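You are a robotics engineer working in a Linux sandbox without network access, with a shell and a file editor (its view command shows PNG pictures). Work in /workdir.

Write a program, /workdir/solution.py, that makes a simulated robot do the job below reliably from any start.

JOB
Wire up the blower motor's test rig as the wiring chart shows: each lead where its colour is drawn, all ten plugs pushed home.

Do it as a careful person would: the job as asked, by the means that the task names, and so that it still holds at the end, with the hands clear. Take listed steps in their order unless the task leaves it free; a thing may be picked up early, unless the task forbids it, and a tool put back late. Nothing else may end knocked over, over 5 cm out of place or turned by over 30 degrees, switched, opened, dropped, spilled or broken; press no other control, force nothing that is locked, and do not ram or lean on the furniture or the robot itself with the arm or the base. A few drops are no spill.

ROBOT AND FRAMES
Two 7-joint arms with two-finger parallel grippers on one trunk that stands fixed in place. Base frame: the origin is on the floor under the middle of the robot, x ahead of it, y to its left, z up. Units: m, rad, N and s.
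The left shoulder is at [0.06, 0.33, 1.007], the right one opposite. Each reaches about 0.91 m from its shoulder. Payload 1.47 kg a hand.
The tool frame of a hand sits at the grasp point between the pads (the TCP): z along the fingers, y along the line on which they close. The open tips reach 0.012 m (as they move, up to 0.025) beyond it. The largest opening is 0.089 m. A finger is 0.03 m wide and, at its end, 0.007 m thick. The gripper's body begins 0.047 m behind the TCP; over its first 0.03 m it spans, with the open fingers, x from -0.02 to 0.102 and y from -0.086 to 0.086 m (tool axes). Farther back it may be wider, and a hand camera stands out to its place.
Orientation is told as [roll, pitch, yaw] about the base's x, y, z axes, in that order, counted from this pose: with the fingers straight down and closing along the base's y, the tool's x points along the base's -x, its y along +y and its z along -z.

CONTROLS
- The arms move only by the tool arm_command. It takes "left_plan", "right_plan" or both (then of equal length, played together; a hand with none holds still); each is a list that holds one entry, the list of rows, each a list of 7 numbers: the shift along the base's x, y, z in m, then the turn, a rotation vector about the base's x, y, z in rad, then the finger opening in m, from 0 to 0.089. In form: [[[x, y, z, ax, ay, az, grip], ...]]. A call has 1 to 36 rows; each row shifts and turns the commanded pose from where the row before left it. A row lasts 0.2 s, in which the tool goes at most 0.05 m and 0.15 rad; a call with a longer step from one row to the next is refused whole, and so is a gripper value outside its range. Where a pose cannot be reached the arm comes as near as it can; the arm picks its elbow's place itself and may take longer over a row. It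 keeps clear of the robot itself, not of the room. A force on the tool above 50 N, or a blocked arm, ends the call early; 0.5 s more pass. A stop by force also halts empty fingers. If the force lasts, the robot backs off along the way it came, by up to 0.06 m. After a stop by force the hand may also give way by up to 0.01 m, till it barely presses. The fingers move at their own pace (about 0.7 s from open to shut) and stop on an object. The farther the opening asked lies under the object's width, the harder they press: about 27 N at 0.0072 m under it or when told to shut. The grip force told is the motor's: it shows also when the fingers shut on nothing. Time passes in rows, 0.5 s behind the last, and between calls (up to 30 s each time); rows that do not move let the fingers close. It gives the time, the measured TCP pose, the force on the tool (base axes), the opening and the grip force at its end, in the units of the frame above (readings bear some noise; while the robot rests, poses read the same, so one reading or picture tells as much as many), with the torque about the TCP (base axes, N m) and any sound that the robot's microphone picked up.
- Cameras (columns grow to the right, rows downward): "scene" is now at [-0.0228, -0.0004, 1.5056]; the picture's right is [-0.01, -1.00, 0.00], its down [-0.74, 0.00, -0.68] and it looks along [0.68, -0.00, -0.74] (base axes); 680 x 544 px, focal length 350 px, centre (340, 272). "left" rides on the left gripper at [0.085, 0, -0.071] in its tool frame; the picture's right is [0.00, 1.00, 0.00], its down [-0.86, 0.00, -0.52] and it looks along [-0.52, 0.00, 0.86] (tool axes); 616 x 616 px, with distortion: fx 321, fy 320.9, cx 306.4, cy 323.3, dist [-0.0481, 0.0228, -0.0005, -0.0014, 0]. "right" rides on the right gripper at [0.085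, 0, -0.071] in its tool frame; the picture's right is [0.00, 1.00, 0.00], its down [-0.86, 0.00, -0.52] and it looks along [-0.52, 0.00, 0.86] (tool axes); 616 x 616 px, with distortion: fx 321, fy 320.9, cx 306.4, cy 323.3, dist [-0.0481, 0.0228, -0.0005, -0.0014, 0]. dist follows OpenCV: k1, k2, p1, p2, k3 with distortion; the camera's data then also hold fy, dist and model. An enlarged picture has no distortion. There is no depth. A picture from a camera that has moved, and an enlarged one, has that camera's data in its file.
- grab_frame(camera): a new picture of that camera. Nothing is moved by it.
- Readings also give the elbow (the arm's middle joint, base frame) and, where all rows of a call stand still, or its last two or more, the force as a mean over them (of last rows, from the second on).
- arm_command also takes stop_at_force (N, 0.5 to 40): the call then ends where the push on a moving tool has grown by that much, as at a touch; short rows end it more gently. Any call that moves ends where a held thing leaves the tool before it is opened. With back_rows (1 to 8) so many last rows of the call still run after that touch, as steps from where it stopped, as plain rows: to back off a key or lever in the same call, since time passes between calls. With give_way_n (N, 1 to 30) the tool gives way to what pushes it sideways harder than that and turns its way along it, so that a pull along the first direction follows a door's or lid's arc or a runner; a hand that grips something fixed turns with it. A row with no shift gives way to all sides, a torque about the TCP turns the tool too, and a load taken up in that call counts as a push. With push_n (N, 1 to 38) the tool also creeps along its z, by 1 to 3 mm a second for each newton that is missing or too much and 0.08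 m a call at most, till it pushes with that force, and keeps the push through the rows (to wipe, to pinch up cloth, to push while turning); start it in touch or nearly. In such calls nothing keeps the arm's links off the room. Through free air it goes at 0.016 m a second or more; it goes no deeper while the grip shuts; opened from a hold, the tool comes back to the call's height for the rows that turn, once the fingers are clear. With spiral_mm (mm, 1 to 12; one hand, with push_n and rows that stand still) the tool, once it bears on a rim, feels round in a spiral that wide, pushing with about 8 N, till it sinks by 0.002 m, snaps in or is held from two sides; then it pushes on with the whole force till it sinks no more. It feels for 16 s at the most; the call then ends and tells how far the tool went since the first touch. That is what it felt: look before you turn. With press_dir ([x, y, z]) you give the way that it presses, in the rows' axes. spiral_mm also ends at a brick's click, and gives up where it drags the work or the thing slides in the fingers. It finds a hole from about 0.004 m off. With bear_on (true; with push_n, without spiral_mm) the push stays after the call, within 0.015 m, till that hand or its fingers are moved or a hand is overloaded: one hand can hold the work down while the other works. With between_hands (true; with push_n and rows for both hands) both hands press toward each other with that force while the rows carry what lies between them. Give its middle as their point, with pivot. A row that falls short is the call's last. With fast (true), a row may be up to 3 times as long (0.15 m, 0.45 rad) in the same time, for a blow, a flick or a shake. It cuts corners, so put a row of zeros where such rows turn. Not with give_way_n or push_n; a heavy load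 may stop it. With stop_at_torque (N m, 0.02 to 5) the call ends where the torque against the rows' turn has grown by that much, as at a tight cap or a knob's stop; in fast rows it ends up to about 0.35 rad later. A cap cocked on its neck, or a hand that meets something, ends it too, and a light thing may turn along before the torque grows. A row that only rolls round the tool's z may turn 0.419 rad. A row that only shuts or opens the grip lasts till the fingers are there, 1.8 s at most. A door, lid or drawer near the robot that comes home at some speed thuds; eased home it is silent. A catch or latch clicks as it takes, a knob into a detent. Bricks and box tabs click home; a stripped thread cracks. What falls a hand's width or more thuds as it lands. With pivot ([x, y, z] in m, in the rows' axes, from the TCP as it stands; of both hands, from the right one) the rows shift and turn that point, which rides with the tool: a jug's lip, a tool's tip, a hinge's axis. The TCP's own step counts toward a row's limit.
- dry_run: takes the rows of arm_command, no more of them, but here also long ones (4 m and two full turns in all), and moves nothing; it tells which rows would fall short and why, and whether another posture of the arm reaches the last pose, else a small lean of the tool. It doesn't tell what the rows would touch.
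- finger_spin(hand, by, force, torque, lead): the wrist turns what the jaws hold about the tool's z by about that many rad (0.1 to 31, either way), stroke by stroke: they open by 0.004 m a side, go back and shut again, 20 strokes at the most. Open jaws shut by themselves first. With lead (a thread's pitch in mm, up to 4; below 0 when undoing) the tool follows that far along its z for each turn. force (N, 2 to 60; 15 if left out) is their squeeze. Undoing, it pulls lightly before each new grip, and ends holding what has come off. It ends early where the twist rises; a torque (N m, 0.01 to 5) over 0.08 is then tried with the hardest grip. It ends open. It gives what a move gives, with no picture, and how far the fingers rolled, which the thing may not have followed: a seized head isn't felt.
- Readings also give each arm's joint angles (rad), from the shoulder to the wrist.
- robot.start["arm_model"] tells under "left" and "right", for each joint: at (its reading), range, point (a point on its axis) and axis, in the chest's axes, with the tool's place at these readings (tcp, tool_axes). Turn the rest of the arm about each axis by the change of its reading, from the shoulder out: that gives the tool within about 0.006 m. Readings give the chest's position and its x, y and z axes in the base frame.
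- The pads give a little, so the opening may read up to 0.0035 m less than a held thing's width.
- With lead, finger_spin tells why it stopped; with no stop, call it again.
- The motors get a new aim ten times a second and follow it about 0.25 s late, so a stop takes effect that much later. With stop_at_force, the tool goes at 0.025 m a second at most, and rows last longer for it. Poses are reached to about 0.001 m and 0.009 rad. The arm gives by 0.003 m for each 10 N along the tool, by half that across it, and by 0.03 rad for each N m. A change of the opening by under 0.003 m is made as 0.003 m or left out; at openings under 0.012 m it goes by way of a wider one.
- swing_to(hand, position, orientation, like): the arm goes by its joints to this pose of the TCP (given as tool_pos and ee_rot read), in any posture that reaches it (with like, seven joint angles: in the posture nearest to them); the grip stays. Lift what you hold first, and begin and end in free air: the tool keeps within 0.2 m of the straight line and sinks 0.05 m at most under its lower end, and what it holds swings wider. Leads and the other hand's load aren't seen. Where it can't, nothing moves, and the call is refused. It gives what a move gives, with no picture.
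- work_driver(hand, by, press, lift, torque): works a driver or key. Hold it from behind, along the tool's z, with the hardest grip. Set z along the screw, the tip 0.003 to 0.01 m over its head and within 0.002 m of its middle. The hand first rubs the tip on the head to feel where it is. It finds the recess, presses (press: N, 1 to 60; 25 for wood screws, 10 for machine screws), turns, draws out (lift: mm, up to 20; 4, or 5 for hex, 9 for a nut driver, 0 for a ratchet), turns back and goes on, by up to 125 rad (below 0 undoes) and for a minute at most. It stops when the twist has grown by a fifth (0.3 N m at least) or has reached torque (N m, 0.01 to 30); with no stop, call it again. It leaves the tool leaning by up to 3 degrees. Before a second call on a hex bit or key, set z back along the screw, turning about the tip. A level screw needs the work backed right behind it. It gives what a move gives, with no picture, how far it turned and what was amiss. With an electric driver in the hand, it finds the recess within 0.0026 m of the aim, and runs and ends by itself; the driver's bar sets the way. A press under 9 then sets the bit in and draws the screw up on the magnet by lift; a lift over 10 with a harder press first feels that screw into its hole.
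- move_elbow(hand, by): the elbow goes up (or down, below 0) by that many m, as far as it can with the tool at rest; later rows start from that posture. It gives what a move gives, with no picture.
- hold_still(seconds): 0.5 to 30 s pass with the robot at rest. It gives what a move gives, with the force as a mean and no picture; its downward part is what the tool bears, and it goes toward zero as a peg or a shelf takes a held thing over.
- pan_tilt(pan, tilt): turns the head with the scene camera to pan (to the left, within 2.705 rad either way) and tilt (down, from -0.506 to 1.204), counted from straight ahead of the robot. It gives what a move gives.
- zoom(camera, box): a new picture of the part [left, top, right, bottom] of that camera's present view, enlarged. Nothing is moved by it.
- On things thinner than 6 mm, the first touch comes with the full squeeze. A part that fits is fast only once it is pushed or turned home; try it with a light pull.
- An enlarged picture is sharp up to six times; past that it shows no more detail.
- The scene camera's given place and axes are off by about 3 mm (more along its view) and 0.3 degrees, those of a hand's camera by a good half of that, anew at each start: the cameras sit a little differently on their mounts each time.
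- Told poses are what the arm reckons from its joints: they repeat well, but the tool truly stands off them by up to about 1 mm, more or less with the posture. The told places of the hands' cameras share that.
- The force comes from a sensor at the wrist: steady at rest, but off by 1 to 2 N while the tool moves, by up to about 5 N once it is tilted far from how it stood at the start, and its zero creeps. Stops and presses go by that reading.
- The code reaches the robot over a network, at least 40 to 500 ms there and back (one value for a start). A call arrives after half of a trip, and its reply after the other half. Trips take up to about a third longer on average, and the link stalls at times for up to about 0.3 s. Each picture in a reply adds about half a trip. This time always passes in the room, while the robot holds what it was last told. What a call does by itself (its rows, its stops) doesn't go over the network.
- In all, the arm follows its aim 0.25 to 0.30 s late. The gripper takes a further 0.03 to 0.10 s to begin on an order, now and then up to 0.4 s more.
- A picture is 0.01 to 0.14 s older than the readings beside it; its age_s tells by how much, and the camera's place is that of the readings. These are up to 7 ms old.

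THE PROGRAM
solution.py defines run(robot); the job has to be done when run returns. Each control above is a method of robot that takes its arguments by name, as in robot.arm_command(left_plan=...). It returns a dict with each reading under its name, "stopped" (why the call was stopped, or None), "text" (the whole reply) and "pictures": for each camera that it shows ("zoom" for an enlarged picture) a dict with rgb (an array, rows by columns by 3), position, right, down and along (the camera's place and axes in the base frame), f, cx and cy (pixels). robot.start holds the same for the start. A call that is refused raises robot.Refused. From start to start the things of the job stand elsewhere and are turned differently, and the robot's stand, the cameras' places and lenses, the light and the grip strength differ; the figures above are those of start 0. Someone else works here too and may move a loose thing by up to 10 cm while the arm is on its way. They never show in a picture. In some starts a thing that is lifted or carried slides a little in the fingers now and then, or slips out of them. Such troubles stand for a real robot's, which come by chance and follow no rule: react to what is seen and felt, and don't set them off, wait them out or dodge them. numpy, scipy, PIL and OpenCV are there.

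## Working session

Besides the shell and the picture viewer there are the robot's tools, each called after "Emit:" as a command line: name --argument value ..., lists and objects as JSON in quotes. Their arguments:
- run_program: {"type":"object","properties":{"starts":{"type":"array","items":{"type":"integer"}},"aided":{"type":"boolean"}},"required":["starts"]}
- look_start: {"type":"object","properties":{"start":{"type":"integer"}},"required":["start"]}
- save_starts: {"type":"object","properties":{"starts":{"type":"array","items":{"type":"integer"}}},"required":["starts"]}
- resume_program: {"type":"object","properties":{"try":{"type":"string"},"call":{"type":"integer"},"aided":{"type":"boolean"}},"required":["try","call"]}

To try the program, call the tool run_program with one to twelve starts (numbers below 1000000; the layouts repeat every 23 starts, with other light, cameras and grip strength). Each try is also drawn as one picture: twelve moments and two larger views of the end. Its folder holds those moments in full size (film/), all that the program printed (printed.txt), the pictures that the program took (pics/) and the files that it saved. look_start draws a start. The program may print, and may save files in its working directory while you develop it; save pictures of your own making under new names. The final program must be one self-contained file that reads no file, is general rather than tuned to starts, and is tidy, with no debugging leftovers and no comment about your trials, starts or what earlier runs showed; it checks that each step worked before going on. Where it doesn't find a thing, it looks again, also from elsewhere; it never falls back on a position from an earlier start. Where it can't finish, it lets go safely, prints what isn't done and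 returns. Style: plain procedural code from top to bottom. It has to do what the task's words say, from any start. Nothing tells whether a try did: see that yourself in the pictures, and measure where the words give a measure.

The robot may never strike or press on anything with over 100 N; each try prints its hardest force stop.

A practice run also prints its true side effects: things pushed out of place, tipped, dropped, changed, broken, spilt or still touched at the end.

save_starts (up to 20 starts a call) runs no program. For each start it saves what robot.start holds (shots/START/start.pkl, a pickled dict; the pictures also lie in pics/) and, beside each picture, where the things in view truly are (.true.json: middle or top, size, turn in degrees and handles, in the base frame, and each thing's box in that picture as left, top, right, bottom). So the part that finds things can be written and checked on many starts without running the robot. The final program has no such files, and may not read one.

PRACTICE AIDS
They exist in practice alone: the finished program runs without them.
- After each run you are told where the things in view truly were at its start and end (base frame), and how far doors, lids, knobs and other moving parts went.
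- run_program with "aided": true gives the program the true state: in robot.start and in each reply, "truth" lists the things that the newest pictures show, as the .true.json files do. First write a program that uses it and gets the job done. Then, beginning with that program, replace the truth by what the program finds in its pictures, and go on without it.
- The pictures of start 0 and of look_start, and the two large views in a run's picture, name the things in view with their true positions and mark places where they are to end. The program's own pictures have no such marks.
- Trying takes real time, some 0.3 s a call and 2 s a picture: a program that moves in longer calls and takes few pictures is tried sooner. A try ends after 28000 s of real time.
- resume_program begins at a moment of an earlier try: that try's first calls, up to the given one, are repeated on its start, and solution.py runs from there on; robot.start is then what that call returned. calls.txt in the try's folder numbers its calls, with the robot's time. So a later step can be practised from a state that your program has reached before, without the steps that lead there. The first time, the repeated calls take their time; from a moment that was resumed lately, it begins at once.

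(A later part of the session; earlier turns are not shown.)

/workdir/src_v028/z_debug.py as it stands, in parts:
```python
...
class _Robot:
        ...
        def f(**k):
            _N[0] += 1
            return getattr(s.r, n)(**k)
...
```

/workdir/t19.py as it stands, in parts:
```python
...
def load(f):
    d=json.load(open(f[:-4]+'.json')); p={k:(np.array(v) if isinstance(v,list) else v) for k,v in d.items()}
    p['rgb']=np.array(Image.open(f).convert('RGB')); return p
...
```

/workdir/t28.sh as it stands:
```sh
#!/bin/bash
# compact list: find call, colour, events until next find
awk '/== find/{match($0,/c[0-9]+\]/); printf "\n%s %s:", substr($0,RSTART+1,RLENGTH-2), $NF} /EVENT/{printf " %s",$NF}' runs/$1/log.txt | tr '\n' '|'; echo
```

Emit:
run_program --starts '[92,93,94,95,96,97,98,99,100,101,102,103]' --aided true

```text
start 92: the program ran to its end; ended at 998 s after 470 calls; force stops 0; side effects: none; picture: runs/028_start92/film.png
truly, at the start (base frame, m): green test lead middle [0.66, 0.305, 0.723]; green plug middle [0.671, 0.488, 0.726], turned -4.0 degrees; green plug middle [0.647, 0.122, 0.726], turned 176.0 degrees; red test lead middle [0.563, -0.138, 0.723]; red plug middle [0.522, 0.041, 0.726], turned 13.0 degrees; red plug middle [0.604, -0.316, 0.726], turned -167.0 degrees; blue test lead middle [0.639, 0.173, 0.723]; blue plug middle [0.678, 0.352, 0.726], turned -17.0 degrees; blue plug middle [0.612, -0.009, 0.726], turned 173.0 degrees; black test lead middle [0.57, -0.241, 0.723]; black plug middle [0.548, -0.059, 0.726], turned 6.0 degrees; black plug middle [0.593, -0.423, 0.726], turned -173.0 degrees; yellow test lead middle [0.572, 0.251, 0.723]; yellow plug middle [0.555, 0.434, 0.726], turned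 5.0 degrees; yellow plug middle [0.589, 0.069, 0.726], turned -175.0 degrees
truly, at the end (base frame, m): green test lead middle [0.6, -0.12, 0.752]; green plug middle [0.683, -0.017, 0.765], turned -90.0 degrees; green plug middle [0.683, -0.233, 0.765], turned -90.0 degrees; red test lead middle [0.585, 0.244, 0.749]; red plug middle [0.683, 0.172, 0.765], turned -90.0 degrees; red plug middle [0.683, 0.307, 0.765], turned -90.0 degrees; blue test lead middle [0.588, -0.213, 0.745]; blue plug middle [0.683, -0.287, 0.765], turned -90.0 degrees; blue plug middle [0.683, -0.152, 0.765], turned -90.0 degrees; black test lead middle [0.598, 0.01, 0.754]; black plug middle [0.683, 0.118, 0.765], turned -90.0 degrees; black plug middle [0.683, -0.098, 0.765], turned -90.0 degrees; yellow test lead middle [0.6, 0.15, 0.751]; yellow plug middle [0.683, 0.253, 0.765], turned -90.0 degrees; yellow plug middle [0.683, 0.037, 0.765], turned -90.0 degrees
All ten plugs are home.
blu7R blu9R lost look yel1L yel4L gre5L gre8R bla6R bla3L red2L red0L check10 1411s

start 93: the program ran to its end; ended at 1001 s after 504 calls; force stops 0; side effects: none; picture: runs/028_start93/film.png
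truly, at the start (base frame, m): green test lead middle [0.533, 0.137, 0.723]; green plug middle [0.541, 0.321, 0.726], turned -3.0 degrees; green plug middle [0.524, -0.046, 0.726], turned 177.0 degrees; red test lead middle [0.666, -0.325, 0.723]; red plug middle [0.639, -0.143, 0.726], turned 9.0 degrees; red plug middle [0.694, -0.506, 0.726], turned -172.0 degrees; blue test lead middle [0.576, 0.128, 0.723]; blue plug middle [0.577, 0.311, 0.726], turned -1.0 degrees; blue plug middle [0.574, -0.056, 0.726], turned 179.0 degrees; black test lead middle [0.589, -0.334, 0.723]; black plug middle [0.586, -0.15, 0.726], turned 1.0 degrees; black plug middle [0.592, -0.517, 0.726], turned -179.0 degrees; yellow test lead middle [0.648, 0.228, 0.723]; yellow plug middle [0.634, 0.411, 0.726], turned 4.0 degrees; yellow plug middle [0.662, 0.045, 0.726], turned -176.0 degrees
truly, at the end (base frame, m): green test lead middle [0.6, -0.221, 0.75]; green plug middle [0.683, -0.117, 0.765], turned -90.0 degrees; green plug middle [0.683, -0.333, 0.765], turned -90.0 degrees; red test lead middle [0.586, 0.144, 0.747]; red plug middle [0.682, 0.207, 0.765], turned -90.0 degrees; red plug middle [0.683, 0.072, 0.765], turned -90.0 degrees; blue test lead middle [0.625, -0.356, 0.755]; blue plug middle [0.683, -0.252, 0.765], turned -90.0 degrees; blue plug middle [0.683, -0.387, 0.765], turned -90.0 degrees; black test lead middle [0.601, -0.086, 0.749]; black plug middle [0.683, -0.198, 0.765], turned -90.0 degrees; black plug middle [0.683, 0.018, 0.765], turned -90.0 degrees; yellow test lead middle [0.599, 0.046, 0.75]; yellow plug middle [0.683, -0.063, 0.765], turned -90.0 degrees; yellow plug middle [0.683, 0.153, 0.765], turned -90.0 degrees
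All ten plugs are home.
bla3R bla6R look gre5L gre8R yel4L yel1L look blu7L blu9R shift red2R red0L check10 1416s

start 94: the program ran to its end; ended at 1215 s after 647 calls; force stops 0; side effects: none; picture: runs/028_start94/film.png
truly, at the start (base frame, m): green test lead middle [0.54, 0.3, 0.723]; green plug middle [0.564, 0.482, 0.726], turned -7.0 degrees; green plug middle [0.517, 0.118, 0.726], turned 173.0 degrees; red test lead middle [0.603, -0.109, 0.723]; red plug middle [0.657, 0.066, 0.726], turned -17.0 degrees; red plug middle [0.55, -0.285, 0.726], turned 163.0 degrees; blue test lead middle [0.682, 0.324, 0.723]; blue plug middle [0.646, 0.144, 0.726], turned 169.0 degrees; black test lead middle [0.611, -0.255, 0.723]; black plug middle [0.65, -0.076, 0.726], turned -12.0 degrees; black plug middle [0.573, -0.434, 0.726], turned 168.0 degrees; yellow test lead middle [0.598, 0.203, 0.723]; yellow plug middle [0.646, 0.38, 0.726], turned -15.0 degrees; yellow plug middle [0.551, 0.025, 0.726], turned 165.0 degrees
truly, at the end (base frame, m): green test lead middle [0.6, -0.121, 0.75]; green plug middle [0.683, -0.017, 0.765], turned -90.0 degrees; green plug middle [0.683, -0.233, 0.765], turned -90.0 degrees; red test lead middle [0.641, 0.275, 0.745]; red plug middle [0.683, 0.307, 0.765], turned -91.0 degrees; red plug middle [0.683, 0.172, 0.765], turned -90.0 degrees; blue test lead middle [0.586, -0.214, 0.749]; blue plug middle [0.683, -0.152, 0.765], turned -90.0 degrees; blue plug middle [0.683, -0.287, 0.765], turned -95.0 degrees; black test lead middle [0.598, 0.01, 0.754]; black plug middle [0.683, 0.118, 0.765], turned -90.0 degrees; black plug middle [0.683, -0.098, 0.765], turned -90.0 degrees; yellow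 test lead middle [0.6, 0.145, 0.749]; yellow plug middle [0.683, 0.253, 0.765], turned -90.0 degrees; yellow plug middle [0.683, 0.037, 0.765], turned -90.0 degrees
Not done: red plug in socket 1
red2R look shift red0L yel4R yel1L gre5L gre8R bla6R bla3L blu7L blu9R stuck push0 check9 lost NOWAY stuck push0 check9 lost NOWAY stuck push0 check9 1620s

start 95: the program ran to its end; ended at 955 s after 455 calls; force stops 0; side effects: none; picture: runs/028_start95/film.png
truly, at the start (base frame, m): green test lead middle [0.592, 0.135, 0.723]; green plug middle [0.538, 0.31, 0.726], turned 16.0 degrees; green plug middle [0.643, -0.041, 0.726], turned -166.0 degrees; red test lead middle [0.619, -0.293, 0.723]; red plug middle [0.653, -0.113, 0.726], turned -4.0 degrees; red plug middle [0.577, -0.472, 0.726], turned 170.0 degrees; blue test lead middle [0.616, 0.238, 0.723]; blue plug middle [0.574, 0.414, 0.726], turned 6.0 degrees; blue plug middle [0.658, 0.063, 0.726], turned -175.0 degrees; black test lead middle [0.663, -0.287, 0.724]; black plug middle [0.59, -0.119, 0.726], turned 30.0 degrees; black plug middle [0.7, -0.464, 0.726], turned -172.0 degrees; yellow test lead middle [0.62, 0.257, 0.724]; yellow plug middle [0.636, 0.438, 0.726], turned -2.0 degrees; yellow plug middle [0.554, 0.092, 0.726], turned 145.0 degrees
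truly, at the end (base frame, m): green test lead middle [0.6, -0.121, 0.75]; green plug middle [0.683, -0.017, 0.765], turned -90.0 degrees; green plug middle [0.683, -0.233, 0.765], turned -90.0 degrees; red test lead middle [0.586, 0.24, 0.749]; red plug middle [0.683, 0.307, 0.765], turned 59.0 degrees; red plug middle [0.683, 0.172, 0.765], turned -90.0 degrees; blue test lead middle [0.586, -0.214, 0.749]; blue plug middle [0.683, -0.152, 0.765], turned -90.0 degrees; blue plug middle [0.683, -0.287, 0.765], turned -67.0 degrees; black test lead middle [0.598, 0.01, 0.753]; black plug middle [0.683, 0.118, 0.765], turned -90.0 degrees; black plug middle [0.683, -0.098, 0.765], turned -90.0 degrees; yellow test lead middle [0.6, 0.15, 0.751]; yellow plug middle [0.683, 0.253, 0.765], turned -90.0 degrees; yellow plug middle [0.683, 0.037, 0.765], turned -90.0 degrees
All ten plugs are home.
yel1L yel4L gre5L gre8R blu7L blu9R bla6R bla3L red2R red0L check10 1360s

start 96: the program ran to its end; ended at 1237 s after 664 calls; force stops 0; side effects: none; picture: runs/028_start96/film.png
truly, at the start (base frame, m): green test lead middle [0.622, 0.035, 0.723]; green plug middle [0.636, 0.218, 0.726], turned -4.0 degrees; green plug middle [0.607, -0.148, 0.726], turned 175.0 degrees; red test lead middle [0.64, -0.22, 0.724]; red plug middle [0.663, -0.039, 0.726], turned -10.0 degrees; red plug middle [0.61, -0.401, 0.726], turned 169.0 degrees; blue test lead middle [0.616, 0.207, 0.723]; blue plug middle [0.666, 0.383, 0.726], turned -16.0 degrees; blue plug middle [0.565, 0.031, 0.726], turned 164.0 degrees; black test lead middle [0.64, -0.344, 0.723]; black plug middle [0.667, -0.164, 0.726], turned -18.0 degrees; black plug middle [0.629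, -0.526, 0.726], turned 175.0 degrees; yellow test lead middle [0.68, 0.255, 0.723]; yellow plug middle [0.719, 0.435, 0.726], turned -10.0 degrees; yellow plug middle [0.659, 0.073, 0.726], turned -180.0 degrees
truly, at the end (base frame, m): green test lead middle [0.601, -0.22, 0.749]; green plug middle [0.683, -0.333, 0.765], turned -90.0 degrees; green plug middle [0.683, -0.117, 0.765], turned -90.0 degrees; red test lead middle [0.586, 0.143, 0.747]; red plug middle [0.683, 0.207, 0.765], turned -90.0 degrees; red plug middle [0.683, 0.072, 0.765], turned -90.0 degrees; blue test lead middle [0.63, -0.354, 0.755]; blue plug middle [0.683, -0.252, 0.765], turned -90.0 degrees; blue plug middle [0.683, -0.387, 0.765], turned -90.0 degrees; black test lead middle [0.598, -0.09, 0.752]; black plug middle [0.683, 0.018, 0.765], turned -90.0 degrees; black plug middle [0.683, -0.198, 0.765], turned -90.0 degrees; yellow test lead middle [0.601, 0.05, 0.749]; yellow plug middle [0.683, 0.153, 0.765], turned -90.0 degrees; yellow plug middle [0.683, -0.063, 0.765], turned -90.0 degrees
All ten plugs are home.
gre5R gre8R yel1L yel4L red2R red0L bla6R missed missed missed bla3L look blu7L blu9RFAIL check9 blu9RFAIL check9 shift shift blu9R check10 1721s

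start 97: the program ran to its end; ended at 1191 s after 506 calls; force stops 0; side effects: none; picture: runs/028_start97/film.png
truly, at the start (base frame, m): green test lead middle [0.631, 0.136, 0.723]; green plug middle [0.63, 0.32, 0.726], turned 0.0 degrees; green plug middle [0.633, -0.047, 0.726], turned -180.0 degrees; red test lead middle [0.608, -0.296, 0.723]; red plug middle [0.646, -0.116, 0.726], turned -10.0 degrees; red plug middle [0.576, -0.477, 0.726], turned 176.0 degrees; blue test lead middle [0.599, 0.31, 0.723]; blue plug middle [0.606, 0.493, 0.726], turned -2.0 degrees; blue plug middle [0.595, 0.127, 0.726], turned 178.0 degrees; black test lead middle [0.594, -0.303, 0.724]; black plug middle [0.551, -0.128, 0.726], turned 3.0 degrees; black plug middle [0.656, -0.475, 0.726], turned -163.0 degrees; yellow test lead middle [0.583, 0.21, 0.724]; yellow plug middle [0.625, 0.387, 0.726], turned -14.0 degrees; yellow plug middle [0.541, 0.031, 0.726], turned 166.0 degrees
truly, at the end (base frame, m): green test lead middle [0.599, -0.125, 0.75]; green plug middle [0.683, -0.017, 0.765], turned -90.0 degrees; green plug middle [0.683, -0.233, 0.765], turned -90.0 degrees; red test lead middle [0.586, 0.24, 0.748]; red plug middle [0.683, 0.307, 0.765], turned -176.0 degrees; red plug middle [0.683, 0.172, 0.765], turned -90.0 degrees; blue test lead middle [0.586, -0.214, 0.75]; blue plug middle [0.683, -0.152, 0.765], turned -90.0 degrees; blue plug middle [0.683, -0.287, 0.765], turned -96.0 degrees; black test lead middle [0.598, 0.011, 0.753]; black plug middle [0.683, 0.118, 0.765], turned -90.0 degrees; black plug middle [0.683, -0.098, 0.765], turned -90.0 degrees; yellow test lead middle [0.599, 0.146, 0.749]; yellow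 plug middle [0.683, 0.253, 0.765], turned -90.0 degrees; yellow plug middle [0.683, 0.037, 0.765], turned -90.0 degrees
All ten plugs are home.
gre8R missed missed missed missed gre5L yel4R yel1L bla6R bla3L blu7L blu9R red2R red0L check10 1545s

start 98: the program ran to its end; ended at 1037 s after 504 calls; force stops 0; side effects: none; picture: runs/028_start98/film.png
truly, at the start (base frame, m): green test lead middle [0.525, 0.359, 0.723]; green plug middle [0.549, 0.541, 0.726], turned -9.0 degrees; green plug middle [0.508, 0.177, 0.726], turned 176.0 degrees; red test lead middle [0.57, -0.219, 0.723]; red plug middle [0.53, -0.04, 0.726], turned 13.0 degrees; red plug middle [0.611, -0.398, 0.726], turned -167.0 degrees; blue test lead middle [0.592, 0.288, 0.723]; blue plug middle [0.567, 0.461, 0.726], turned 25.0 degrees; blue plug middle [0.519, 0.133, 0.726], turned 137.0 degrees; black test lead middle [0.664, -0.179, 0.723]; black plug middle [0.636, 0.003, 0.726], turned 9.0 degrees; black plug middle [0.692, -0.36, 0.726], turned -171.0 degrees; yellow test lead middle [0.665, 0.281, 0.723]; yellow plug middle [0.697, 0.462, 0.726], turned -10.0 degrees; yellow plug middle [0.632, 0.1, 0.726], turned 170.0 degrees
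truly, at the end (base frame, m): green test lead middle [0.601, -0.071, 0.749]; green plug middle [0.683, 0.033, 0.765], turned -90.0 degrees; red test lead middle [0.587, 0.294, 0.745]; red plug middle [0.683, 0.222, 0.765], turned -90.0 degrees; red plug middle [0.683, 0.357, 0.765], turned -90.0 degrees; blue test lead middle [0.586, -0.163, 0.748]; black test lead middle [0.598, 0.06, 0.752]; black plug middle [0.683, 0.168, 0.765], turned -90.0 degrees; black plug middle [0.683, -0.048, 0.765], turned -90.0 degrees; yellow test lead middle [0.599, 0.202, 0.755]; yellow plug middle [0.683, 0.303, 0.765], turned -90.0 degrees; yellow plug middle [0.683, 0.087, 0.765], turned -107.0 degrees
All ten plugs are home.
gre5L gre8R missed blu7L blu9R red2L red0L bla6R bla3L shift yel1L yel4L check10 1473s

start 99: the program ran to its end; ended at 1155 s after 531 calls; force stops 0; side effects: none; picture: runs/028_start99/film.png
truly, at the start (base frame, m): green test lead middle [0.528, 0.337, 0.723]; green plug middle [0.533, 0.52, 0.726], turned -2.0 degrees; green plug middle [0.523, 0.153, 0.726], turned 178.0 degrees; red test lead middle [0.622, -0.165, 0.723]; red plug middle [0.642, 0.018, 0.726], turned -6.0 degrees; red plug middle [0.603, -0.347, 0.726], turned 174.0 degrees; blue test lead middle [0.647, 0.433, 0.723]; blue plug middle [0.634, 0.616, 0.726], turned 4.0 degrees; blue plug middle [0.658, 0.25, 0.726], turned -176.0 degrees; black test lead middle [0.603, -0.047, 0.723]; black plug middle [0.649, 0.131, 0.726], turned -14.0 degrees; black plug middle [0.558, -0.225, 0.726], turned 166.0 degrees; yellow test lead middle [0.589, 0.321, 0.723]; yellow plug middle [0.595, 0.504, 0.726], turned 1.0 degrees; yellow plug middle [0.563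, 0.14, 0.726], turned 169.0 degrees
truly, at the end (base frame, m): green test lead middle [0.598, -0.025, 0.754]; green plug middle [0.683, -0.133, 0.765], turned -90.0 degrees; green plug middle [0.683, 0.083, 0.765], turned -90.0 degrees; red test lead middle [0.586, 0.345, 0.749]; red plug middle [0.683, 0.407, 0.765], turned -90.0 degrees; red plug middle [0.683, 0.272, 0.765], turned -90.0 degrees; blue test lead middle [0.586, -0.116, 0.747]; blue plug middle [0.683, -0.052, 0.765], turned -90.0 degrees; blue plug middle [0.683, -0.187, 0.765], turned -90.0 degrees; black test lead middle [0.601, 0.116, 0.75]; black plug middle [0.683, 0.002, 0.765], turned -90.0 degrees; black plug middle [0.683, 0.218, 0.765], turned -89.0 degrees; yellow test lead middle [0.598, 0.245, 0.752]; yellow plug middle [0.683, 0.137, 0.765], turned -90.0 degrees; yellow plug middle [0.682, 0.353, 0.765], turned -90.0 degrees
All ten plugs are home.
notake red0LFAIL bla3R bla6L yel4L yel1L blu7L blu9R gre8L gre5L shift look shift red2L red0L check10 1535s

start 100: the program ran to its end; ended at 1129 s after 466 calls; force stops 0; side effects: none; picture: runs/028_start100/film.png
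truly, at the start (base frame, m): green test lead middle [0.531, 0.418, 0.723]; green plug middle [0.548, 0.601, 0.726], turned -5.0 degrees; green plug middle [0.514, 0.235, 0.726], turned 175.0 degrees; red test lead middle [0.59, -0.191, 0.724]; red plug middle [0.602, -0.009, 0.726], turned -4.0 degrees; red plug middle [0.575, -0.374, 0.726], turned 175.0 degrees; blue test lead middle [0.549, 0.305, 0.723]; blue plug middle [0.543, 0.489, 0.726], turned 2.0 degrees; blue plug middle [0.556, 0.122, 0.726], turned -178.0 degrees; black test lead middle [0.584, -0.133, 0.723]; black plug middle [0.642, 0.042, 0.726], turned -18.0 degrees; black plug middle [0.533, -0.309, 0.726], turned 169.0 degrees; yellow test lead middle [0.661, 0.433, 0.723]; yellow plug middle [0.691, 0.614, 0.726], turned -10.0 degrees; yellow plug middle [0.63, 0.252, 0.726], turned 170.0 degrees
truly, at the end (base frame, m): green test lead middle [0.599, -0.025, 0.75]; green plug middle [0.683, 0.083, 0.765], turned -90.0 degrees; red test lead middle [0.587, 0.343, 0.744]; red plug middle [0.683, 0.272, 0.765], turned -90.0 degrees; red plug middle [0.683, 0.407, 0.765], turned -90.0 degrees; blue test lead middle [0.587, -0.116, 0.748]; blue plug middle [0.683, -0.052, 0.765], turned -90.0 degrees; black test lead middle [0.599, 0.11, 0.752]; black plug middle [0.683, 0.218, 0.765], turned -90.0 degrees; black plug middle [0.683, 0.002, 0.765], turned -90.0 degrees; yellow test lead middle [0.599, 0.252, 0.755]; yellow plug middle [0.683, 0.353, 0.765], turned -90.0 degrees; yellow plug middle [0.683, 0.137, 0.765], turned -93.0 degrees
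All ten plugs are home.
red2L red0L gre8L gre5L blu9L blu7L bla6R bla3L yel1L yel4L check10 1463s

start 101: the program ran to its end; ended at 1128 s after 519 calls; force stops 0; side effects: none; picture: runs/028_start101/film.png
truly, at the start (base frame, m): green test lead middle [0.519, 0.297, 0.723]; green plug middle [0.518, 0.48, 0.726], turned 0.0 degrees; green plug middle [0.52, 0.113, 0.726], turned -180.0 degrees; red test lead middle [0.634, -0.202, 0.724]; red plug middle [0.659, -0.02, 0.726], turned -5.0 degrees; red plug middle [0.61, -0.383, 0.726], turned 178.0 degrees; blue test lead middle [0.574, 0.336, 0.723]; blue plug middle [0.584, 0.519, 0.726], turned -3.0 degrees; blue plug middle [0.563, 0.153, 0.726], turned 177.0 degrees; black test lead middle [0.609, -0.182, 0.723]; black plug middle [0.568, -0.005, 0.726], turned 11.0 degrees; black plug middle [0.665, -0.356, 0.726], turned -163.0 degrees; yellow test lead middle [0.611, 0.221, 0.723]; yellow plug middle [0.609, 0.405, 0.726], turned 1.0 degrees; yellow plug middle [0.613, 0.038, 0.726], turned -179.0 degrees
truly, at the end (base frame, m): green test lead middle [0.599, -0.079, 0.754]; green plug middle [0.683, 0.033, 0.765], turned -90.0 degrees; red test lead middle [0.624, 0.323, 0.754]; red plug middle [0.683, 0.357, 0.765], turned -90.0 degrees; blue test lead middle [0.595, -0.143, 0.755]; black test lead middle [0.598, 0.06, 0.754]; black plug middle [0.684, 0.168, 0.765], turned -90.0 degrees; black plug middle [0.683, -0.048, 0.765], turned -90.0 degrees; yellow test lead middle [0.601, 0.2, 0.749]; yellow plug middle [0.683, 0.303, 0.765], turned -90.0 degrees; yellow plug middle [0.683, 0.087, 0.765], turned -90.0 degrees
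All ten plugs are home.
yel1L yel4L blu7L blu9R lost gre8LFAIL check4 gre8R gre5L red2R red0L bla6R bla3L check10 1567s

start 102: the program ran to its end; ended at 1070 s after 507 calls; force stops 0; side effects: none; picture: runs/028_start102/film.png
truly, at the start (base frame, m): green test lead middle [0.595, 0.332, 0.723]; green plug middle [0.635, 0.511, 0.726], turned -13.0 degrees; green plug middle [0.553, 0.154, 0.726], turned 165.0 degrees; red test lead middle [0.617, -0.195, 0.723]; red plug middle [0.607, -0.012, 0.726], turned 3.0 degrees; red plug middle [0.627, -0.378, 0.726], turned -177.0 degrees; blue test lead middle [0.557, 0.25, 0.723]; blue plug middle [0.548, 0.434, 0.726], turned 3.0 degrees; blue plug middle [0.566, 0.067, 0.726], turned -177.0 degrees; black test lead middle [0.635, -0.296, 0.723]; black plug middle [0.64, -0.112, 0.726], turned -1.0 degrees; black plug middle [0.631, -0.479, 0.726], turned 179.0 degrees; yellow test lead middle [0.651, 0.249, 0.723]; yellow plug middle [0.695, 0.427, 0.726], turned -14.0 degrees; yellow plug middle [0.608, 0.071, 0.726], turned 166.0 degrees
truly, at the end (base frame, m): green test lead middle [0.6, -0.121, 0.75]; green plug middle [0.683, -0.017, 0.765], turned -90.0 degrees; red test lead middle [0.586, 0.241, 0.749]; red plug middle [0.683, 0.307, 0.765], turned -67.0 degrees; red plug middle [0.683, 0.172, 0.765], turned -90.0 degrees; blue test lead middle [0.585, -0.214, 0.75]; blue plug middle [0.683, -0.287, 0.765], turned 92.0 degrees; black test lead middle [0.598, 0.01, 0.753]; black plug middle [0.683, 0.118, 0.765], turned -90.0 degrees; black plug middle [0.683, -0.098, 0.765], turned -90.0 degrees; yellow test lead middle [0.599, 0.145, 0.75]; yellow plug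 middle [0.683, 0.253, 0.765], turned -90.0 degrees; yellow plug middle [0.683, 0.037, 0.765], turned -90.0 degrees
All ten plugs are home.
gre5L gre8R blu7L blu9R yel4R yel1L look bla6R bla3L look shift red2R red0L check10 1460s

start 103: the program ran to its end; ended at 1045 s after 470 calls; force stops 0; side effects: none; picture: runs/028_start103/film.png
truly, at the start (base frame, m): green test lead middle [0.637, 0.219, 0.723]; green plug middle [0.659, 0.401, 0.726], turned -7.0 degrees; green plug middle [0.616, 0.037, 0.726], turned 173.0 degrees; red test lead middle [0.628, -0.089, 0.723]; red plug middle [0.655, 0.092, 0.726], turned -8.0 degrees; red plug middle [0.602, -0.271, 0.726], turned 172.0 degrees; blue test lead middle [0.569, 0.274, 0.723]; blue plug middle [0.573, 0.456, 0.726], turned -4.0 degrees; blue plug middle [0.571, 0.092, 0.726], turned 178.0 degrees; black test lead middle [0.546, -0.214, 0.723]; black plug middle [0.576, -0.032, 0.726], turned -9.0 degrees; black plug middle [0.516, -0.395, 0.726], turned 171.0 degrees; yellow test lead middle [0.565, 0.213, 0.724]; yellow plug middle [0.605, 0.392, 0.726], turned -14.0 degrees; yellow plug middle [0.531, 0.033, 0.726], turned 169.0 degrees
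truly, at the end (base frame, m): green test lead middle [0.6, -0.075, 0.75]; green plug middle [0.683, 0.033, 0.765], turned -90.0 degrees; green plug middle [0.683, -0.183, 0.765], turned -90.0 degrees; red test lead middle [0.629, 0.325, 0.756]; red plug middle [0.683, 0.357, 0.765], turned -90.0 degrees; red plug middle [0.683, 0.222, 0.765], turned -90.0 degrees; blue test lead middle [0.586, -0.163, 0.749]; blue plug middle [0.683, -0.102, 0.765], turned -90.0 degrees; blue plug middle [0.683, -0.237, 0.765], turned -51.0 degrees; black test lead middle [0.598, 0.06, 0.752]; black plug middle [0.683, 0.168, 0.765], turned -90.0 degrees; black plug middle [0.683, -0.048, 0.765], turned -90.0 degrees; yellow test lead middle [0.601, 0.201, 0.75]; yellow plug middle [0.683, 0.303, 0.765], turned -90.0 degrees; yellow plug middle [0.683, 0.087, 0.765], turned -90.0 degrees
All ten plugs are home.
yel1L yel4L red2R red0L gre8R gre5L blu7L blu9R bla6R bla3L check10 1438s
```

```bash
cd /workdir; cat > t38.sh <<'E'
#!/bin/bash
# log of the attempt that ends in an event: t38.sh run event [nth]
n=$(grep -n "EVENT $2" runs/$1/log.txt | sed -n "${3:-1}p" | cut -d: -f1); s=$(head -$n runs/$1/log.txt | grep -n '\] approach' | tail -1 | cut -d: -f1); echo "=== $1 $2"; sed -n "${s},${n}p" runs/$1/log.txt | sed 's/^\[ *[0-9.]* /[/' | cut -c1-200
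E
chmod +x t38.sh; grep -E 'socket [0-9]' runs/028_start94/log.txt | awk '{printf "%s:%s ", $(NF-2), $NF}'; echo; ./t38.sh 028_start92 lost; ./t38.sh 028_start101 lost; ./t38.sh 028_start101 gre8LFAIL; ./t38.sh 028_start99 red0LFAIL; ./t38.sh 028_start96 blu9RFAIL 1;  ./t38.sh 028_start96 blu9RFAIL 2; ./t28.sh 028_start96; cat t31.py; ls runs/028_start94/sock_* | head -3
```

```text
0:6 1:-4 2:-4 3:-3 4:-4 5:1 6:1 7:2 8:0.0 9:1 0:6 1:-4 2:-4 3:-3 4:-3 5:1 6:1 7:2 8:1 9:1 0:6 1:-4 2:-4 3:-3 4:-3 5:1 6:0.0 7:1 8:0.0 9:1 
=== 028_start92 lost
[c114] approach left black [549.1 -73.9 726.5] yaw 95 pitch 0 ERR [ 0.2 -6.5  0.2] -1 2  behind 0 rank (2, 0) 367 (3, array([ 672.9, -112. ]), 0)
[c120] refined None
[c120] EVENT lost
=== 028_start101 lost
[c195] approach left black [570.7 -15.  726.4] yaw 100 pitch 0 ERR [ 1.  -1.6  0.4] -1 0  behind 0 rank (2, 0) 400 (3, array([616. , -60.5]), 0)
[c201] refined None
[c201] EVENT lost
=== 028_start101 gre8LFAIL
[c205] approach left green [520.4 466.9 726.4] yaw 91 pitch 0 ERR [ 2.4 -4.6  0.4] 1 0  behind 0 rank (2, 0) 421 (8, array([615.7,  93.5]), 11)
[c211] refined green [518.4 472.  726.2] yaw 91 pitch 0 seen 0.96 bare 0.00 ERR [0.4 0.5 0.2] 1 0
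[c212] seating_grip left green 8 left [518.5 461.  748.4] rpy [ -0.  -10.   90.6] op 20 fl 1 off [-6.9 23.8] roll -20 dry 0
[c216] take True gap 0.0119
[c218] hold [-7.  -0.  24.3] pitch -0.1 -> [-8.4  0.6 25.5] pitch 0.2  true off [-6.8  0.3 24.8] pitch 0
[c226] hold [-7.  -0.  24.3] pitch -10.2 -> [-8.   0.9 27.8] pitch 5.0  true off [-7.   0.8 28. ] pitch 7
[c227]    move short left at [ 622.7 -174.7  816.8] aim [ 629.2 -173.4  817.2] [0.48, 1.478, 1.229, 0.328, -0.902, 1.381, -2.398]
[c229]    ! arm_command row 2 (left hand): the force on the tool changed by  None (array([ 591.3, -174.8,  755.2]), [0.0, -0.8, 2.7], 0.0119)
[c229]    move short left at [ 591.3 -174.8  755.2] aim [ 591.6 -173.7  751.2] [0.187, 1.475, 1.234, 0.915, -1.007, 1.127, -2.189]
[c231] EVENT gre8LFAIL
=== 028_start99 red0LFAIL
[c36] approach left red [638.7   3.7 726.1] yaw 84 pitch 0 ERR [-2.4 -5.8  0.1] -0 0  behind 0 rank (2, 0) 340 (0, array([614.7, 636.4]), 25)
[c42] refined red [640.   10.2 726.1] yaw 84 pitch 0 seen 0.97 bare 0.00 ERR [-1.1  0.7  0.1] 0 0
[c43] seating_grip left red 0 left [635.4  -0.7 750.4] rpy [-8.1 -9.9 85.7] op 20 fl 1 off [-6.9 26.2] roll -0 dry 0
[c46]    ! arm_command row 5 (left hand): the force on the tool changed by  None (array([635.3,  -1. , 757.3]), [0.2, 0.3, -0.2], 0.0197)
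[c46]    move short left at [635.3  -1.  757.3] aim [635.4  -0.7 750.4] [0.028, 1.145, 0.932, 1.283, -1.159, 1.222, -0.541]
[c49] take False gap None
[c49] EVENT notake
[c49] EVENT red0LFAIL
=== 028_start96 blu9RFAIL
[c459] approach right blue [511.7 -53.5 726.5] yaw 62 pitch 0 ERR [-1.2  0.9  0.5] 1 0  behind 0 rank (1, 0) 293 (9, False, 0)
[c465] refined blue [513.7 -53.9 726.6] yaw 62 pitch 0 seen 1.00 bare 0.00 ERR [0.8 0.5 0.6] 1 0
[c466] seating_grip right blue 9 right [508.  -63.2 748.8] rpy [  0.  -10.   52.4] op 25 fl 1 off [-6.8 23.8] roll 0 dry 0
[c470] take True gap 0.0119
[c472] hold [-7.6  0.  24.8] pitch 0.1 -> [-9.3 -0.5 24.8] pitch 1.0  true off [-7.3 -1.5 25. ] pitch 0
[c476] hold [-7.6  0.  24.8] pitch -10.9 -> [-0.6 -1.  17.5] pitch -10.2  true off [-8.1 -1.3 24.6] pitch -10
[c480] hold [-7.6  0.  24.8] pitch -10.8 -> None  true off [-8.2 -1.7 24.6] pitch -10
[c485] EVENT blu9RFAIL
=== 028_start96 blu9RFAIL
[c511] approach right blue [ 592.  -377.1  726.5] yaw 3 pitch 0 ERR [-1.8  3.  -4.4] -11 -1  behind 0 rank (1, 0) 287 (9, False, 0)
[c517] refined blue [ 594.4 -380.4  730.4] yaw 16 pitch 0 seen 0.99 bare 0.00 ERR [ 0.7 -0.3 -0.5] 2 -1
[c518] seating_grip right blue 9 right [ 585.8 -382.9  752.3] rpy [ 0.  -5.  16.2] op 20 fl 6 off [-7.  22.6] roll 0 dry 0
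[c522] take True gap 0.0119
[c524] hold [-6.8  0.  23.6] pitch 0.1 -> [-7.9 -0.8 23.5] pitch -0.1  true off [-6.6 -1.7 24.2] pitch 0
[c528] hold [-6.8  0.  23.6] pitch -9.9 -> [-1.5 -1.3 18.4] pitch -9.8  true off [-6.3 -1.5 23.5] pitch -10
[c530]    ! arm_command row 1 (right hand): the force on the tool changed by None (array([ 649.5, -385.3,  786.2]), [-1.6, -0.2, 0.3], 0.0119)
[c530]    move short right at [ 649.5 -385.3  786.2] aim [ 651.1 -385.6  784.5] [-1.052, 1.211, 1.321, 1.719, -1.293, 1.213, -2.557]
[c533] hold [-6.8  0.  23.6] pitch -10.2 -> [ 0.2 -1.3 16.7] pitch -9.9  true off [-7.  -2.  23.2] pitch -10
[c538] EVENT blu9RFAIL
|35 x: gre5R|86 x: gre8R|123 x: yel1L|164 x: yel4L|202 x: red2R|244 x: red0L|281 x: bla6R|329 x: missed missed missed bla3L|404 x: look|414 x: blu7L|458 x: blu9RFAIL check9|510 x: blu9RFAIL check9|565 x: shift|585 x: shift|607 x: blu9R check10
import sys,glob,pickle
from clean import *
for r in sorted(glob.glob(sys.argv[1])):
    out=[]
    for f in sorted(glob.glob(r+'/sock_*')):
        d=pickle.load(open(f,'rb')); g=standing_out(d['view'],d['rig'],d['socket'],d['colour'])
        out.append(('\n   ' if d['socket']==0 else '')+f"{d['socket']}:{'-' if g is None else round(g*1e3,1)}")
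    print(r,*out)
runs/028_start94/sock_0474.pkl
runs/028_start94/sock_0476.pkl
runs/028_start94/sock_0478.pkl
```

```bash
cd /workdir; cat > t39.py <<'E'
import sys,glob,pickle
from clean import *
PAL=np.array([(0,0,255),(0,220,255),(0,170,0),(255,80,0),(0,0,0),(200,200,200),(110,110,110)],np.uint8)
ims=[]
for a in sys.argv[1:]:
    d=pickle.load(open('runs/'+a+'.pkl','rb'))
    if 'views' in d: ims+=[PAL[v['labels']][::-1,::-1] for v in d['views']]
    elif 'view' in d: ims.append(PAL[d['view']['labels']][::-1,::-1])
    else: ims.append(d['picture']['rgb'][...,::-1])
ims=[cv2.resize(i,(380,380),interpolation=cv2.INTER_AREA) for i in ims]
while len(ims)%4: ims.append(ims[0]*0)
cv2.imwrite('v/a.png',np.vstack([np.hstack(ims[i:i+4]) for i in range(0,len(ims),4)]))
E
python3 t39.py 028_start92/views_0120 028_start94/sock_0474 028_start101/views_0201 028_start94/sock_0476 028_start96/hold_0476 028_start96/hold_0480 028_start96/hold_0528 028_start96/hold_0533
```

```text
(no output)
```

View /workdir/v/a.png

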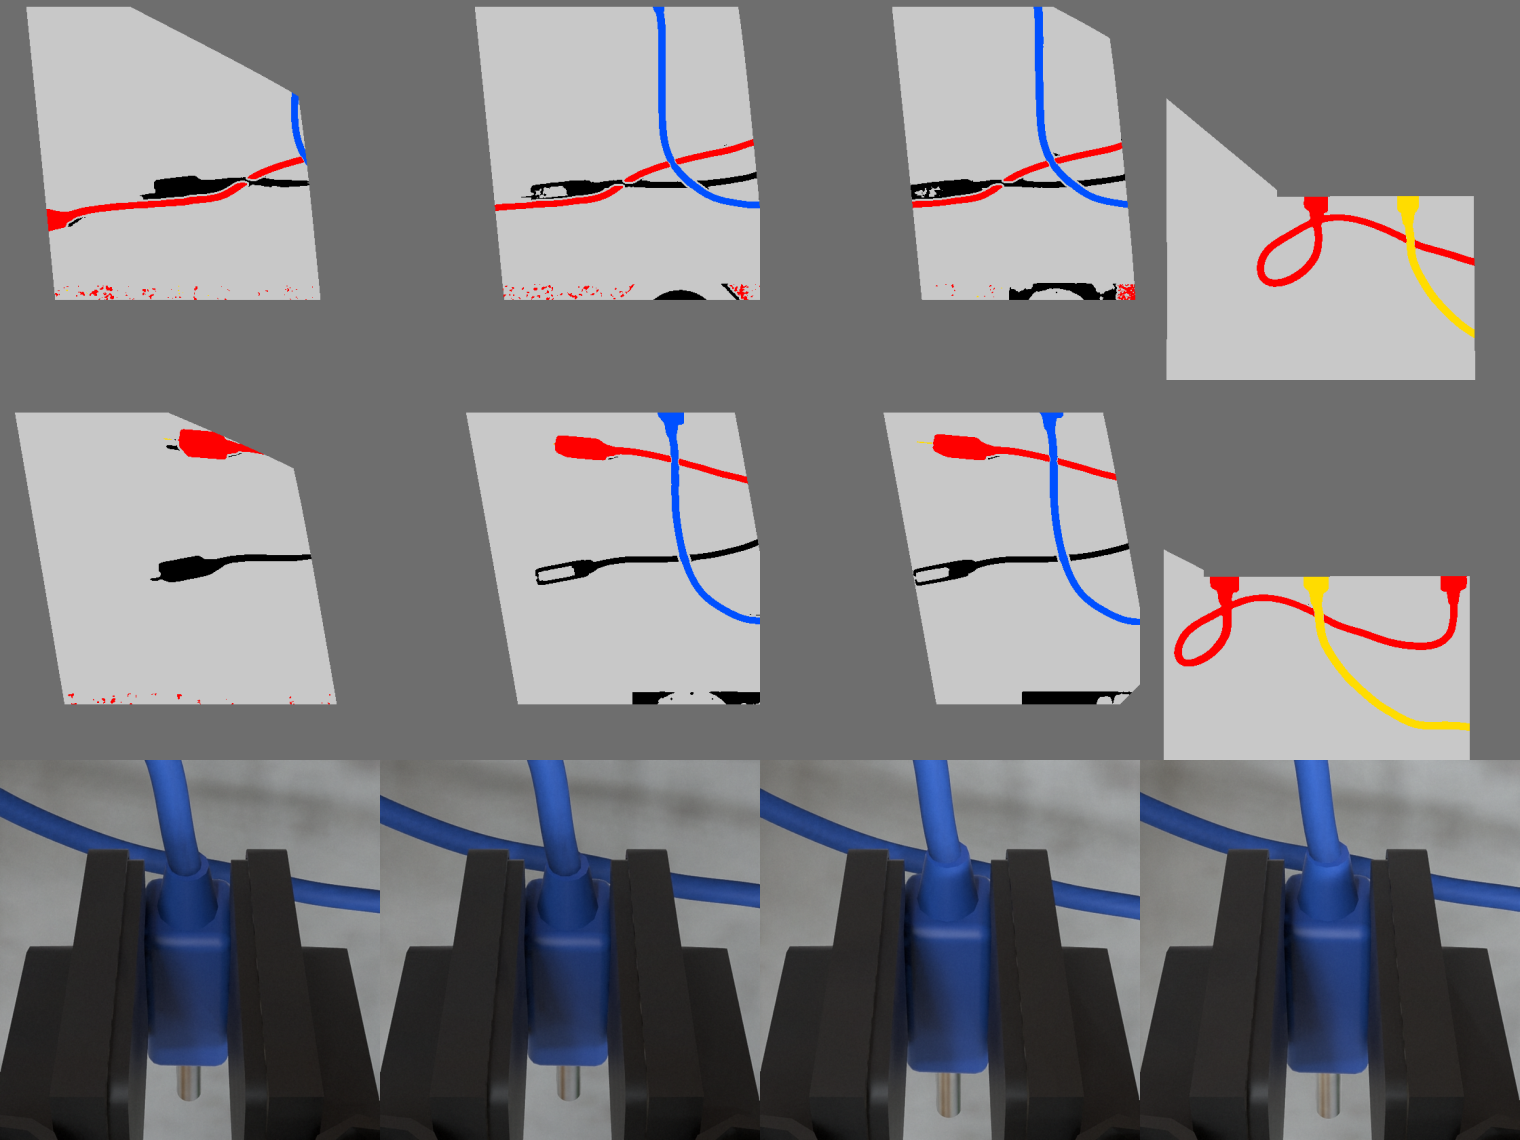

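```bash
cd /workdir; cat t33.py; ./t38.sh 028_start97 gre5L | cut -c1-150 | head -44; ./t38.sh 028_start96 bla3L | grep -v '      f ' | cut -c1-150
```

```text
# all hold pictures of runs: error of the present measure_hold against truth
import sys,glob,pickle,os
from clean import *
np.set_printoptions(precision=1,suppress=True,linewidth=200)
bad=[];none=[];E=[]
for r in [r for a in sys.argv[1:] for r in sorted(glob.glob('runs/'+a))]:
    rows=[]
    for f in sorted(glob.glob(r+'/hold_*')):
        d=pickle.load(open(f,'rb')); t=d['true']; p,R=d['picture']['tool']; name=f"{r[5:]}:{int(f[-8:-4])}"
        if t is None: continue
        m=measure_hold(d['picture'],d['colour'],d['hold'])
        if m is None: none.append(name); continue
        tip=lambda h:h['offset']+h['turn'][0]*0.032
        A=plug_axes(t[1],t[2]); tt=R.T@(t[0]+A[:,0]*0.032-p); fr=m['turn']
        if abs(A[:,0]@R[:,1])>0.3: continue
        pit=np.arcsin(np.clip((fr@(R.T@A[:,0]))[2],-1,1))/DEG
        rows.append((name,np.r_[fr@(tip(m)-tt)*1e3,pit],np.r_[fr@(tip(d['hold'])-tt)*1e3],d['colour']))
    if not rows: continue
    med=np.median([e for _,e,_,_ in rows],0)
    for n,e,e0,c in rows:
        E.append(e-med)
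        if abs(e-med)[2]>1.8 or abs(e-med)[3]>4 or abs(e-med)[0]>3.5: bad.append(n); '-q' in os.environ.get('Q','') or print(n,c,e-med)
print(len(E),'ok of which bad',len(bad),'none',len(none)); print('rms',np.sqrt(np.mean(np.square(E),0)),'median abs',np.median(np.abs(E),0))
open('bad.txt','w').write(' '.join(bad)); open('none.txt','w').write(' '.join(none))
=== 028_start97 gre5L
[c78] approach left green [549.3 -42.9 726.2] yaw 44 pitch 0 ERR [-4.5 -2.1  0.2] 1 0  behind 0 rank (1, 0) 250 (5, False, 0)
[c84] refined green [551.6 -41.1 726.5] yaw 43 pitch 0 seen 1.00 bare 0.00 ERR [-2.1 -0.3  0.5] 0 0
[c85] seating_grip left green 5 left [543.7 -48.6 748.7] rpy [  0.  -10.   43.4] op 20 fl 1 off [-6.9 23.8] roll -0 dry 0
[c89] take True gap 0.0121
[c91] hold [-6.5 -0.  24.9] pitch -0.1 -> [-7.1  2.2 26.1] pitch 0.2  true off [-8.2  0.2 26.5] pitch 0
[c95] hold [-6.5 -0.  24.9] pitch -10.6 -> [-8.6  3.1 26. ] pitch -10.3  true off [-9.6  1.6 25.4] pitch -10
[c99]       f [-1.8 -0.6 -0.2] F [ 0.  -0.2 -0.3] T [0.03, 0.0, 0.01] true d-3.5 p0 y0 off[-9.   0.4 25.3]
[c100]       f [ 0.7 -0.4 -0.2] F [ 0.  -0.2 -0.4] T [0.02, 0.0, 0.0] true d-1.5 p0 y0 off[-8.5  0.2 25.2]
[c101]       f [ 2.1 -0.9 -0.2] F [-2.8  0.  -0.1] T [0.04, 0.01, 0.03] true d0.5 p0 y0 off[-9.1  0.7 25.5]
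[c102]       f [ 2.1 -1.8 -0.7] F [-9.1  2.4  1.6] T [0.04, 0.16, 0.12] true d0.5 p-1 y0 off[-9.   0.6 25.9]
[c103]       f [ 2.1 -1.9 -0.8] F [-12.1   2.6   1.6] T [0.05, 0.23, 0.13] true d0.5 p-1 y0 off[-9.   0.5 26. ]
[c104]       f [ 2.1 -2.2 -1. ] F [-18.4   4.7   3.5] T [0.13, 0.28, 0.23] true d0.5 p-1 y0 off[-9.   0.8 26.1]
[c104] feed missed
[c104] EVENT missed
[c105]    move short left at [645.4 -18.7 790.7] aim [637.1 -21.8 789.6] [-0.106, 1.216, 1.155, 1.311, -1.257, 1.211, -2.04]
[c109] hold [-6.5 -0.  24.9] pitch -10.1 -> [-7.6  2.2 25.7] pitch -10.2  true off [-8.6  0.5 25.6] pitch -10
[c113]       f [-1.3  0.1  0. ] F [ 0.2 -0.6 -0.3] T [0.07, 0.04, 0.02] true d-2.5 p0 y0 off[-8.5 -0.2 25.2]
[c114]       f [ 0.7 -0.  -0.2] F [ 0.2 -0.6 -0.4] T [0.07, 0.03, 0.02] true d-0.5 p0 y0 off[-8.6 -0.1 25. ]
[c115]       f [ 1.1 -0.6 -0.5] F [-3.5  0.6  0.5] T [0.04, 0.07, 0.04] true d0.5 p0 y0 off[-9.   0.5 26. ]
[c116]       f [ 1.1 -1.  -0.8] F [-7.6  1.4  1.4] T [0.05, 0.07, 0.07] true d0.5 p0 y0 off[-9.   0.8 25.8]
[c117]       f [ 1.1 -1.4 -1.1] F [-14.2   2.8   2.1] T [0.12, 0.16, 0.15] true d0.5 p-1 y0 off[-9.   0.3 25.6]
[c118]       f [ 1.2 -1.8 -1.2] F [-17.4   3.5   2.8] T [0.11, 0.26, 0.16] true d0.5 p-1 y0 off[-9.   0.5 25.6]
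[c118] feed missed
[c118] EVENT missed
[c119]    move short left at [646.8 -17.2 788.8] aim [638.  -20.4 789. ] [-0.115, 1.218, 1.157, 1.321, -1.272, 1.203, -2.028]
[c123]       f [-2.1  0.1  2.1] F [ 0.  -0.4 -0.4] T [0.05, 0.02, 0.02] true d-3.5 p0 y0 off[-8.2  0.8 25.5]
[c124]       f [0.9 0.2 2.4] F [-0.2 -0.4 -0.2] T [0.05, -0.01, 0.01] true d-0.5 p0 y0 off[-8.2  0.7 25.8]
[c125]       f [ 1.3 -0.5  2.3] F [-3.5  0.4  0.1] T [0.06, 0.02, 0.05] true d0.5 p0 y0 off[-8.8  0.4 25.9]
[c126]       f [ 1.2 -1.8  1.3] F [-7.2  0.1  0.1] T [0.1, 0.15, 0.06] true d0.5 p0 y0 off[-8.9  0.5 26.1]
[c127]       f [ 1.2 -1.9  1.4] F [-13.4   3.2   2.2] T [0.1, 0.2, 0.16] true d0.5 p-1 y0 off[-9.   0.7 25.1]
[c128]       f [ 1.2 -2.   1.4] F [-13.2   3.    2.3] T [0.1, 0.23, 0.16] true d0.5 p-1 y0 off[-8.8  0.8 26.1]
[c129]       f [ 1.2 -1.9  1.3] F [-14.4   2.3   0.7] T [0.12, 0.28, 0.14] true d0.5 p-1 y-1 off[-8.9  0.7 26.1]
[c129] feed missed
[c129] EVENT missed
[c130]    move short left at [645.4 -18.1 792.9] aim [638.  -20.5 791.5] [-0.11, 1.206, 1.152, 1.319, -1.257, 1.206, -2.037]
[c134]       f [-1.6 -0.  -2.2] F [ 0.2 -0.5 -0.4] T [0.06, 0.04, 0.02] true d-3.5 p0 y0 off[-7.7  0.  25.9]
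[c135]       f [ 0.6 -0.1 -2.5] F [-0.1 -0.4 -0.6] T [0.05, -0.01, 0.01] true d-0.5 p0 y0 off[-8.5  0.1 26.1]
[c136]       f [ 1.2 -0.8 -2.9] F [-4.6  1.1  0.6] T [0.04, 0.09, 0.06] true d-0.5 p-1 y0 off[-7.9  0.8 25.6]
[c137]       f [ 1.2 -1.1 -3.2] F [-8.4  1.8  1.4] T [0.07, 0.11, 0.09] true d-0.5 p-1 y0 off[-8.   0.1 25.3]
[c138]       f [ 1.2 -1.7 -3.4] F [-13.4   3.    1.7] T [0.1, 0.23, 0.15] true d-0.5 p-1 y0 off[-7.9  0.6 25.4]
[c139]       f [ 1.2 -1.6 -3.3] F [-14.9   2.6   2. ] T [0.08, 0.24, 0.13] true d-0.5 p-1 y0 off[-7.9  0.5 25.5]
[c139] feed missed
[c139] EVENT missed
=== 028_start96 bla3L
[c330] approach left black [518.5 -28.2 726.5] yaw 51 pitch 0 ERR [-2.2  1.4  0.5] 0 0  behind 0 rank (1, 0) 259 (3, False, 0)
[c336] refined black [518.6 -31.2 726.4] yaw 53 pitch 0 seen 1.00 bare 0.00 ERR [-2.1 -1.6  0.4] 2 0
[c337] seating_grip left black 3 left [511.9 -39.8 748.6] rpy [ -0.  -10.   52.6] op 20 fl 1 off [-6.9 23.8] roll -0 dry 0
[c341] take True gap 0.0119
[c343] hold [-7.  -0.  23.8] pitch 0.0 -> [-8.8  1.  23.9] pitch -0.4  true off [-9.2 -0.2 24.4] pitch 0
[c347] hold [-7.  -0.  23.8] pitch -9.7 -> None  true off [-9.2  0.5 24.7] pitch -10
[c355] feed missed
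[c355] EVENT missed
[c356]    move short left at [644.   18.7 788.6] aim [637.4  16.5 787.7] [-0.281, 1.319, 1.342, 1.449, -1.466, 1.3, -1.993]
[c360] hold [-7.  -0.  23.8] pitch -9.9 -> None  true off [-8.9 -0.1 25.5] pitch -7
[c368] feed missed
[c368] EVENT missed
[c369]    move short left at [644.3  17.9 788. ] aim [637.4  16.3 787.3] [-0.278, 1.328, 1.347, 1.438, -1.463, 1.309, -1.998]
[c377] feed missed
[c377] EVENT missed
[c378]    move short left at [644.2  17.1 790.5] aim [637.4  15.9 789.8] [-0.274, 1.333, 1.36, 1.431, -1.468, 1.325, -1.997]
[c398]    ! arm_command  snap (array([662.4,  18.2, 787.7]), [-20.2, 0.3, 1.7], 0.0119)
[c399] feed home
[c401] EVENT bla3L
```

```bash
cd /workdir; cat > t40.py <<'E'
import re,glob,sys,numpy as np
np.set_printoptions(precision=1,suppress=True,linewidth=200)
num=lambda s:[float(x) for x in re.findall(r'-?\d+\.?\d*',s)]
rows=[]
for r in sorted(sum((glob.glob('runs/'+g) for g in sys.argv[1:]),[])):
    L=open(r+'/log.txt').read().split('\n'); rig={}; acc={'left':[],'right':[]}
    for l in L:
        m=re.search(r'rig (\w+) \[(.*?)\] yaw (\S+) bias \[(.*?)\]',l)
        if m: rig[m[1]]=num(m[2])+[float(m[3])]+num(m[4])
        m=re.search(r'seating_grip (\w+) \w+ (\d) \w+ \[',l)
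        if m: hand=m[1]; sock=int(m[2])
        m=re.search(r'hold .* -> \[(.*?)\].*true off \[(.*?)\]',l)
        if m: side=num(m[1])[1]; tside=num(m[2])[1]
        m=re.search(r'  f \[(.*?)\] F \[(.*?)\]',l)
        if m: f=num(m[1]); F=num(m[2])
        if 'feed home' in l: acc[hand].append([side,tside,f[1]+0.15*F[1]*0,f[2],sock])
    ty=min([-90,10,60,110],key=lambda y:abs(y-rig['left'][1]))
    for h in acc:
        if acc[h]:
            a=np.array(acc[h]); m=np.median(a,0)
            rows.append([h=='left',rig[h][1]-ty,rig[h][2]-720,m[0],m[2],m[3],a[:,2].std(),a[:,3].std()])
            if '-v' in sys.argv: print(r[5:],h,np.array(rows[-1][1:]))
R=np.array(rows,float)
for h in (1,0):
    S=R[R[:,0]==h]; print('left' if h else 'right',len(S),'mean',S[:,1:].mean(0),'std',S[:,1:].std(0))
    A=np.c_[np.ones(len(S)),S[:,3]]
    for name,k in (('rigy',1),('snapy',4)):
        c=np.linalg.lstsq(A,S[:,k],rcond=None)[0]; print('  ',name,'vs side',c.round(2),'res',round((S[:,k]-A@c).std(),2))
E
python3 t40.py '028_*' '02[23]_*' '019_*' '018_*'; python3 t40.py 028_start97 028_start94 028_start96 -v | head -6
```

```text
028_start94 left [-1.7 -1.  -1.   0.2  0.2  0.3  0.3]
028_start94 right [-1.7  0.  -1.3  0.3  0.   0.2  0.3]
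028_start96 left [0.4 0.4 0.3 0.  0.  0.3 0.5]
028_start96 right [ 0.7  0.6 -1.1 -0.4  0.3  0.1  1.1]
028_start97 left [ 0.2  0.5  2.2  1.7 -0.6  0.3  0.5]
028_start97 right [-3.3 -0.1 -2.   0.4  0.   0.8  0.5]Traceback (most recent call last):
  File "/workdir/t40.py", line 17, in <module>
    ty=min([-90,10,60,110],key=lambda y:abs(y-rig['left'][1]))
  File "/workdir/t40.py", line 17, in <lambda>
    ty=min([-90,10,60,110],key=lambda y:abs(y-rig['left'][1]))
                                              ~~~^^^^^^^^
KeyError: 'left'
```

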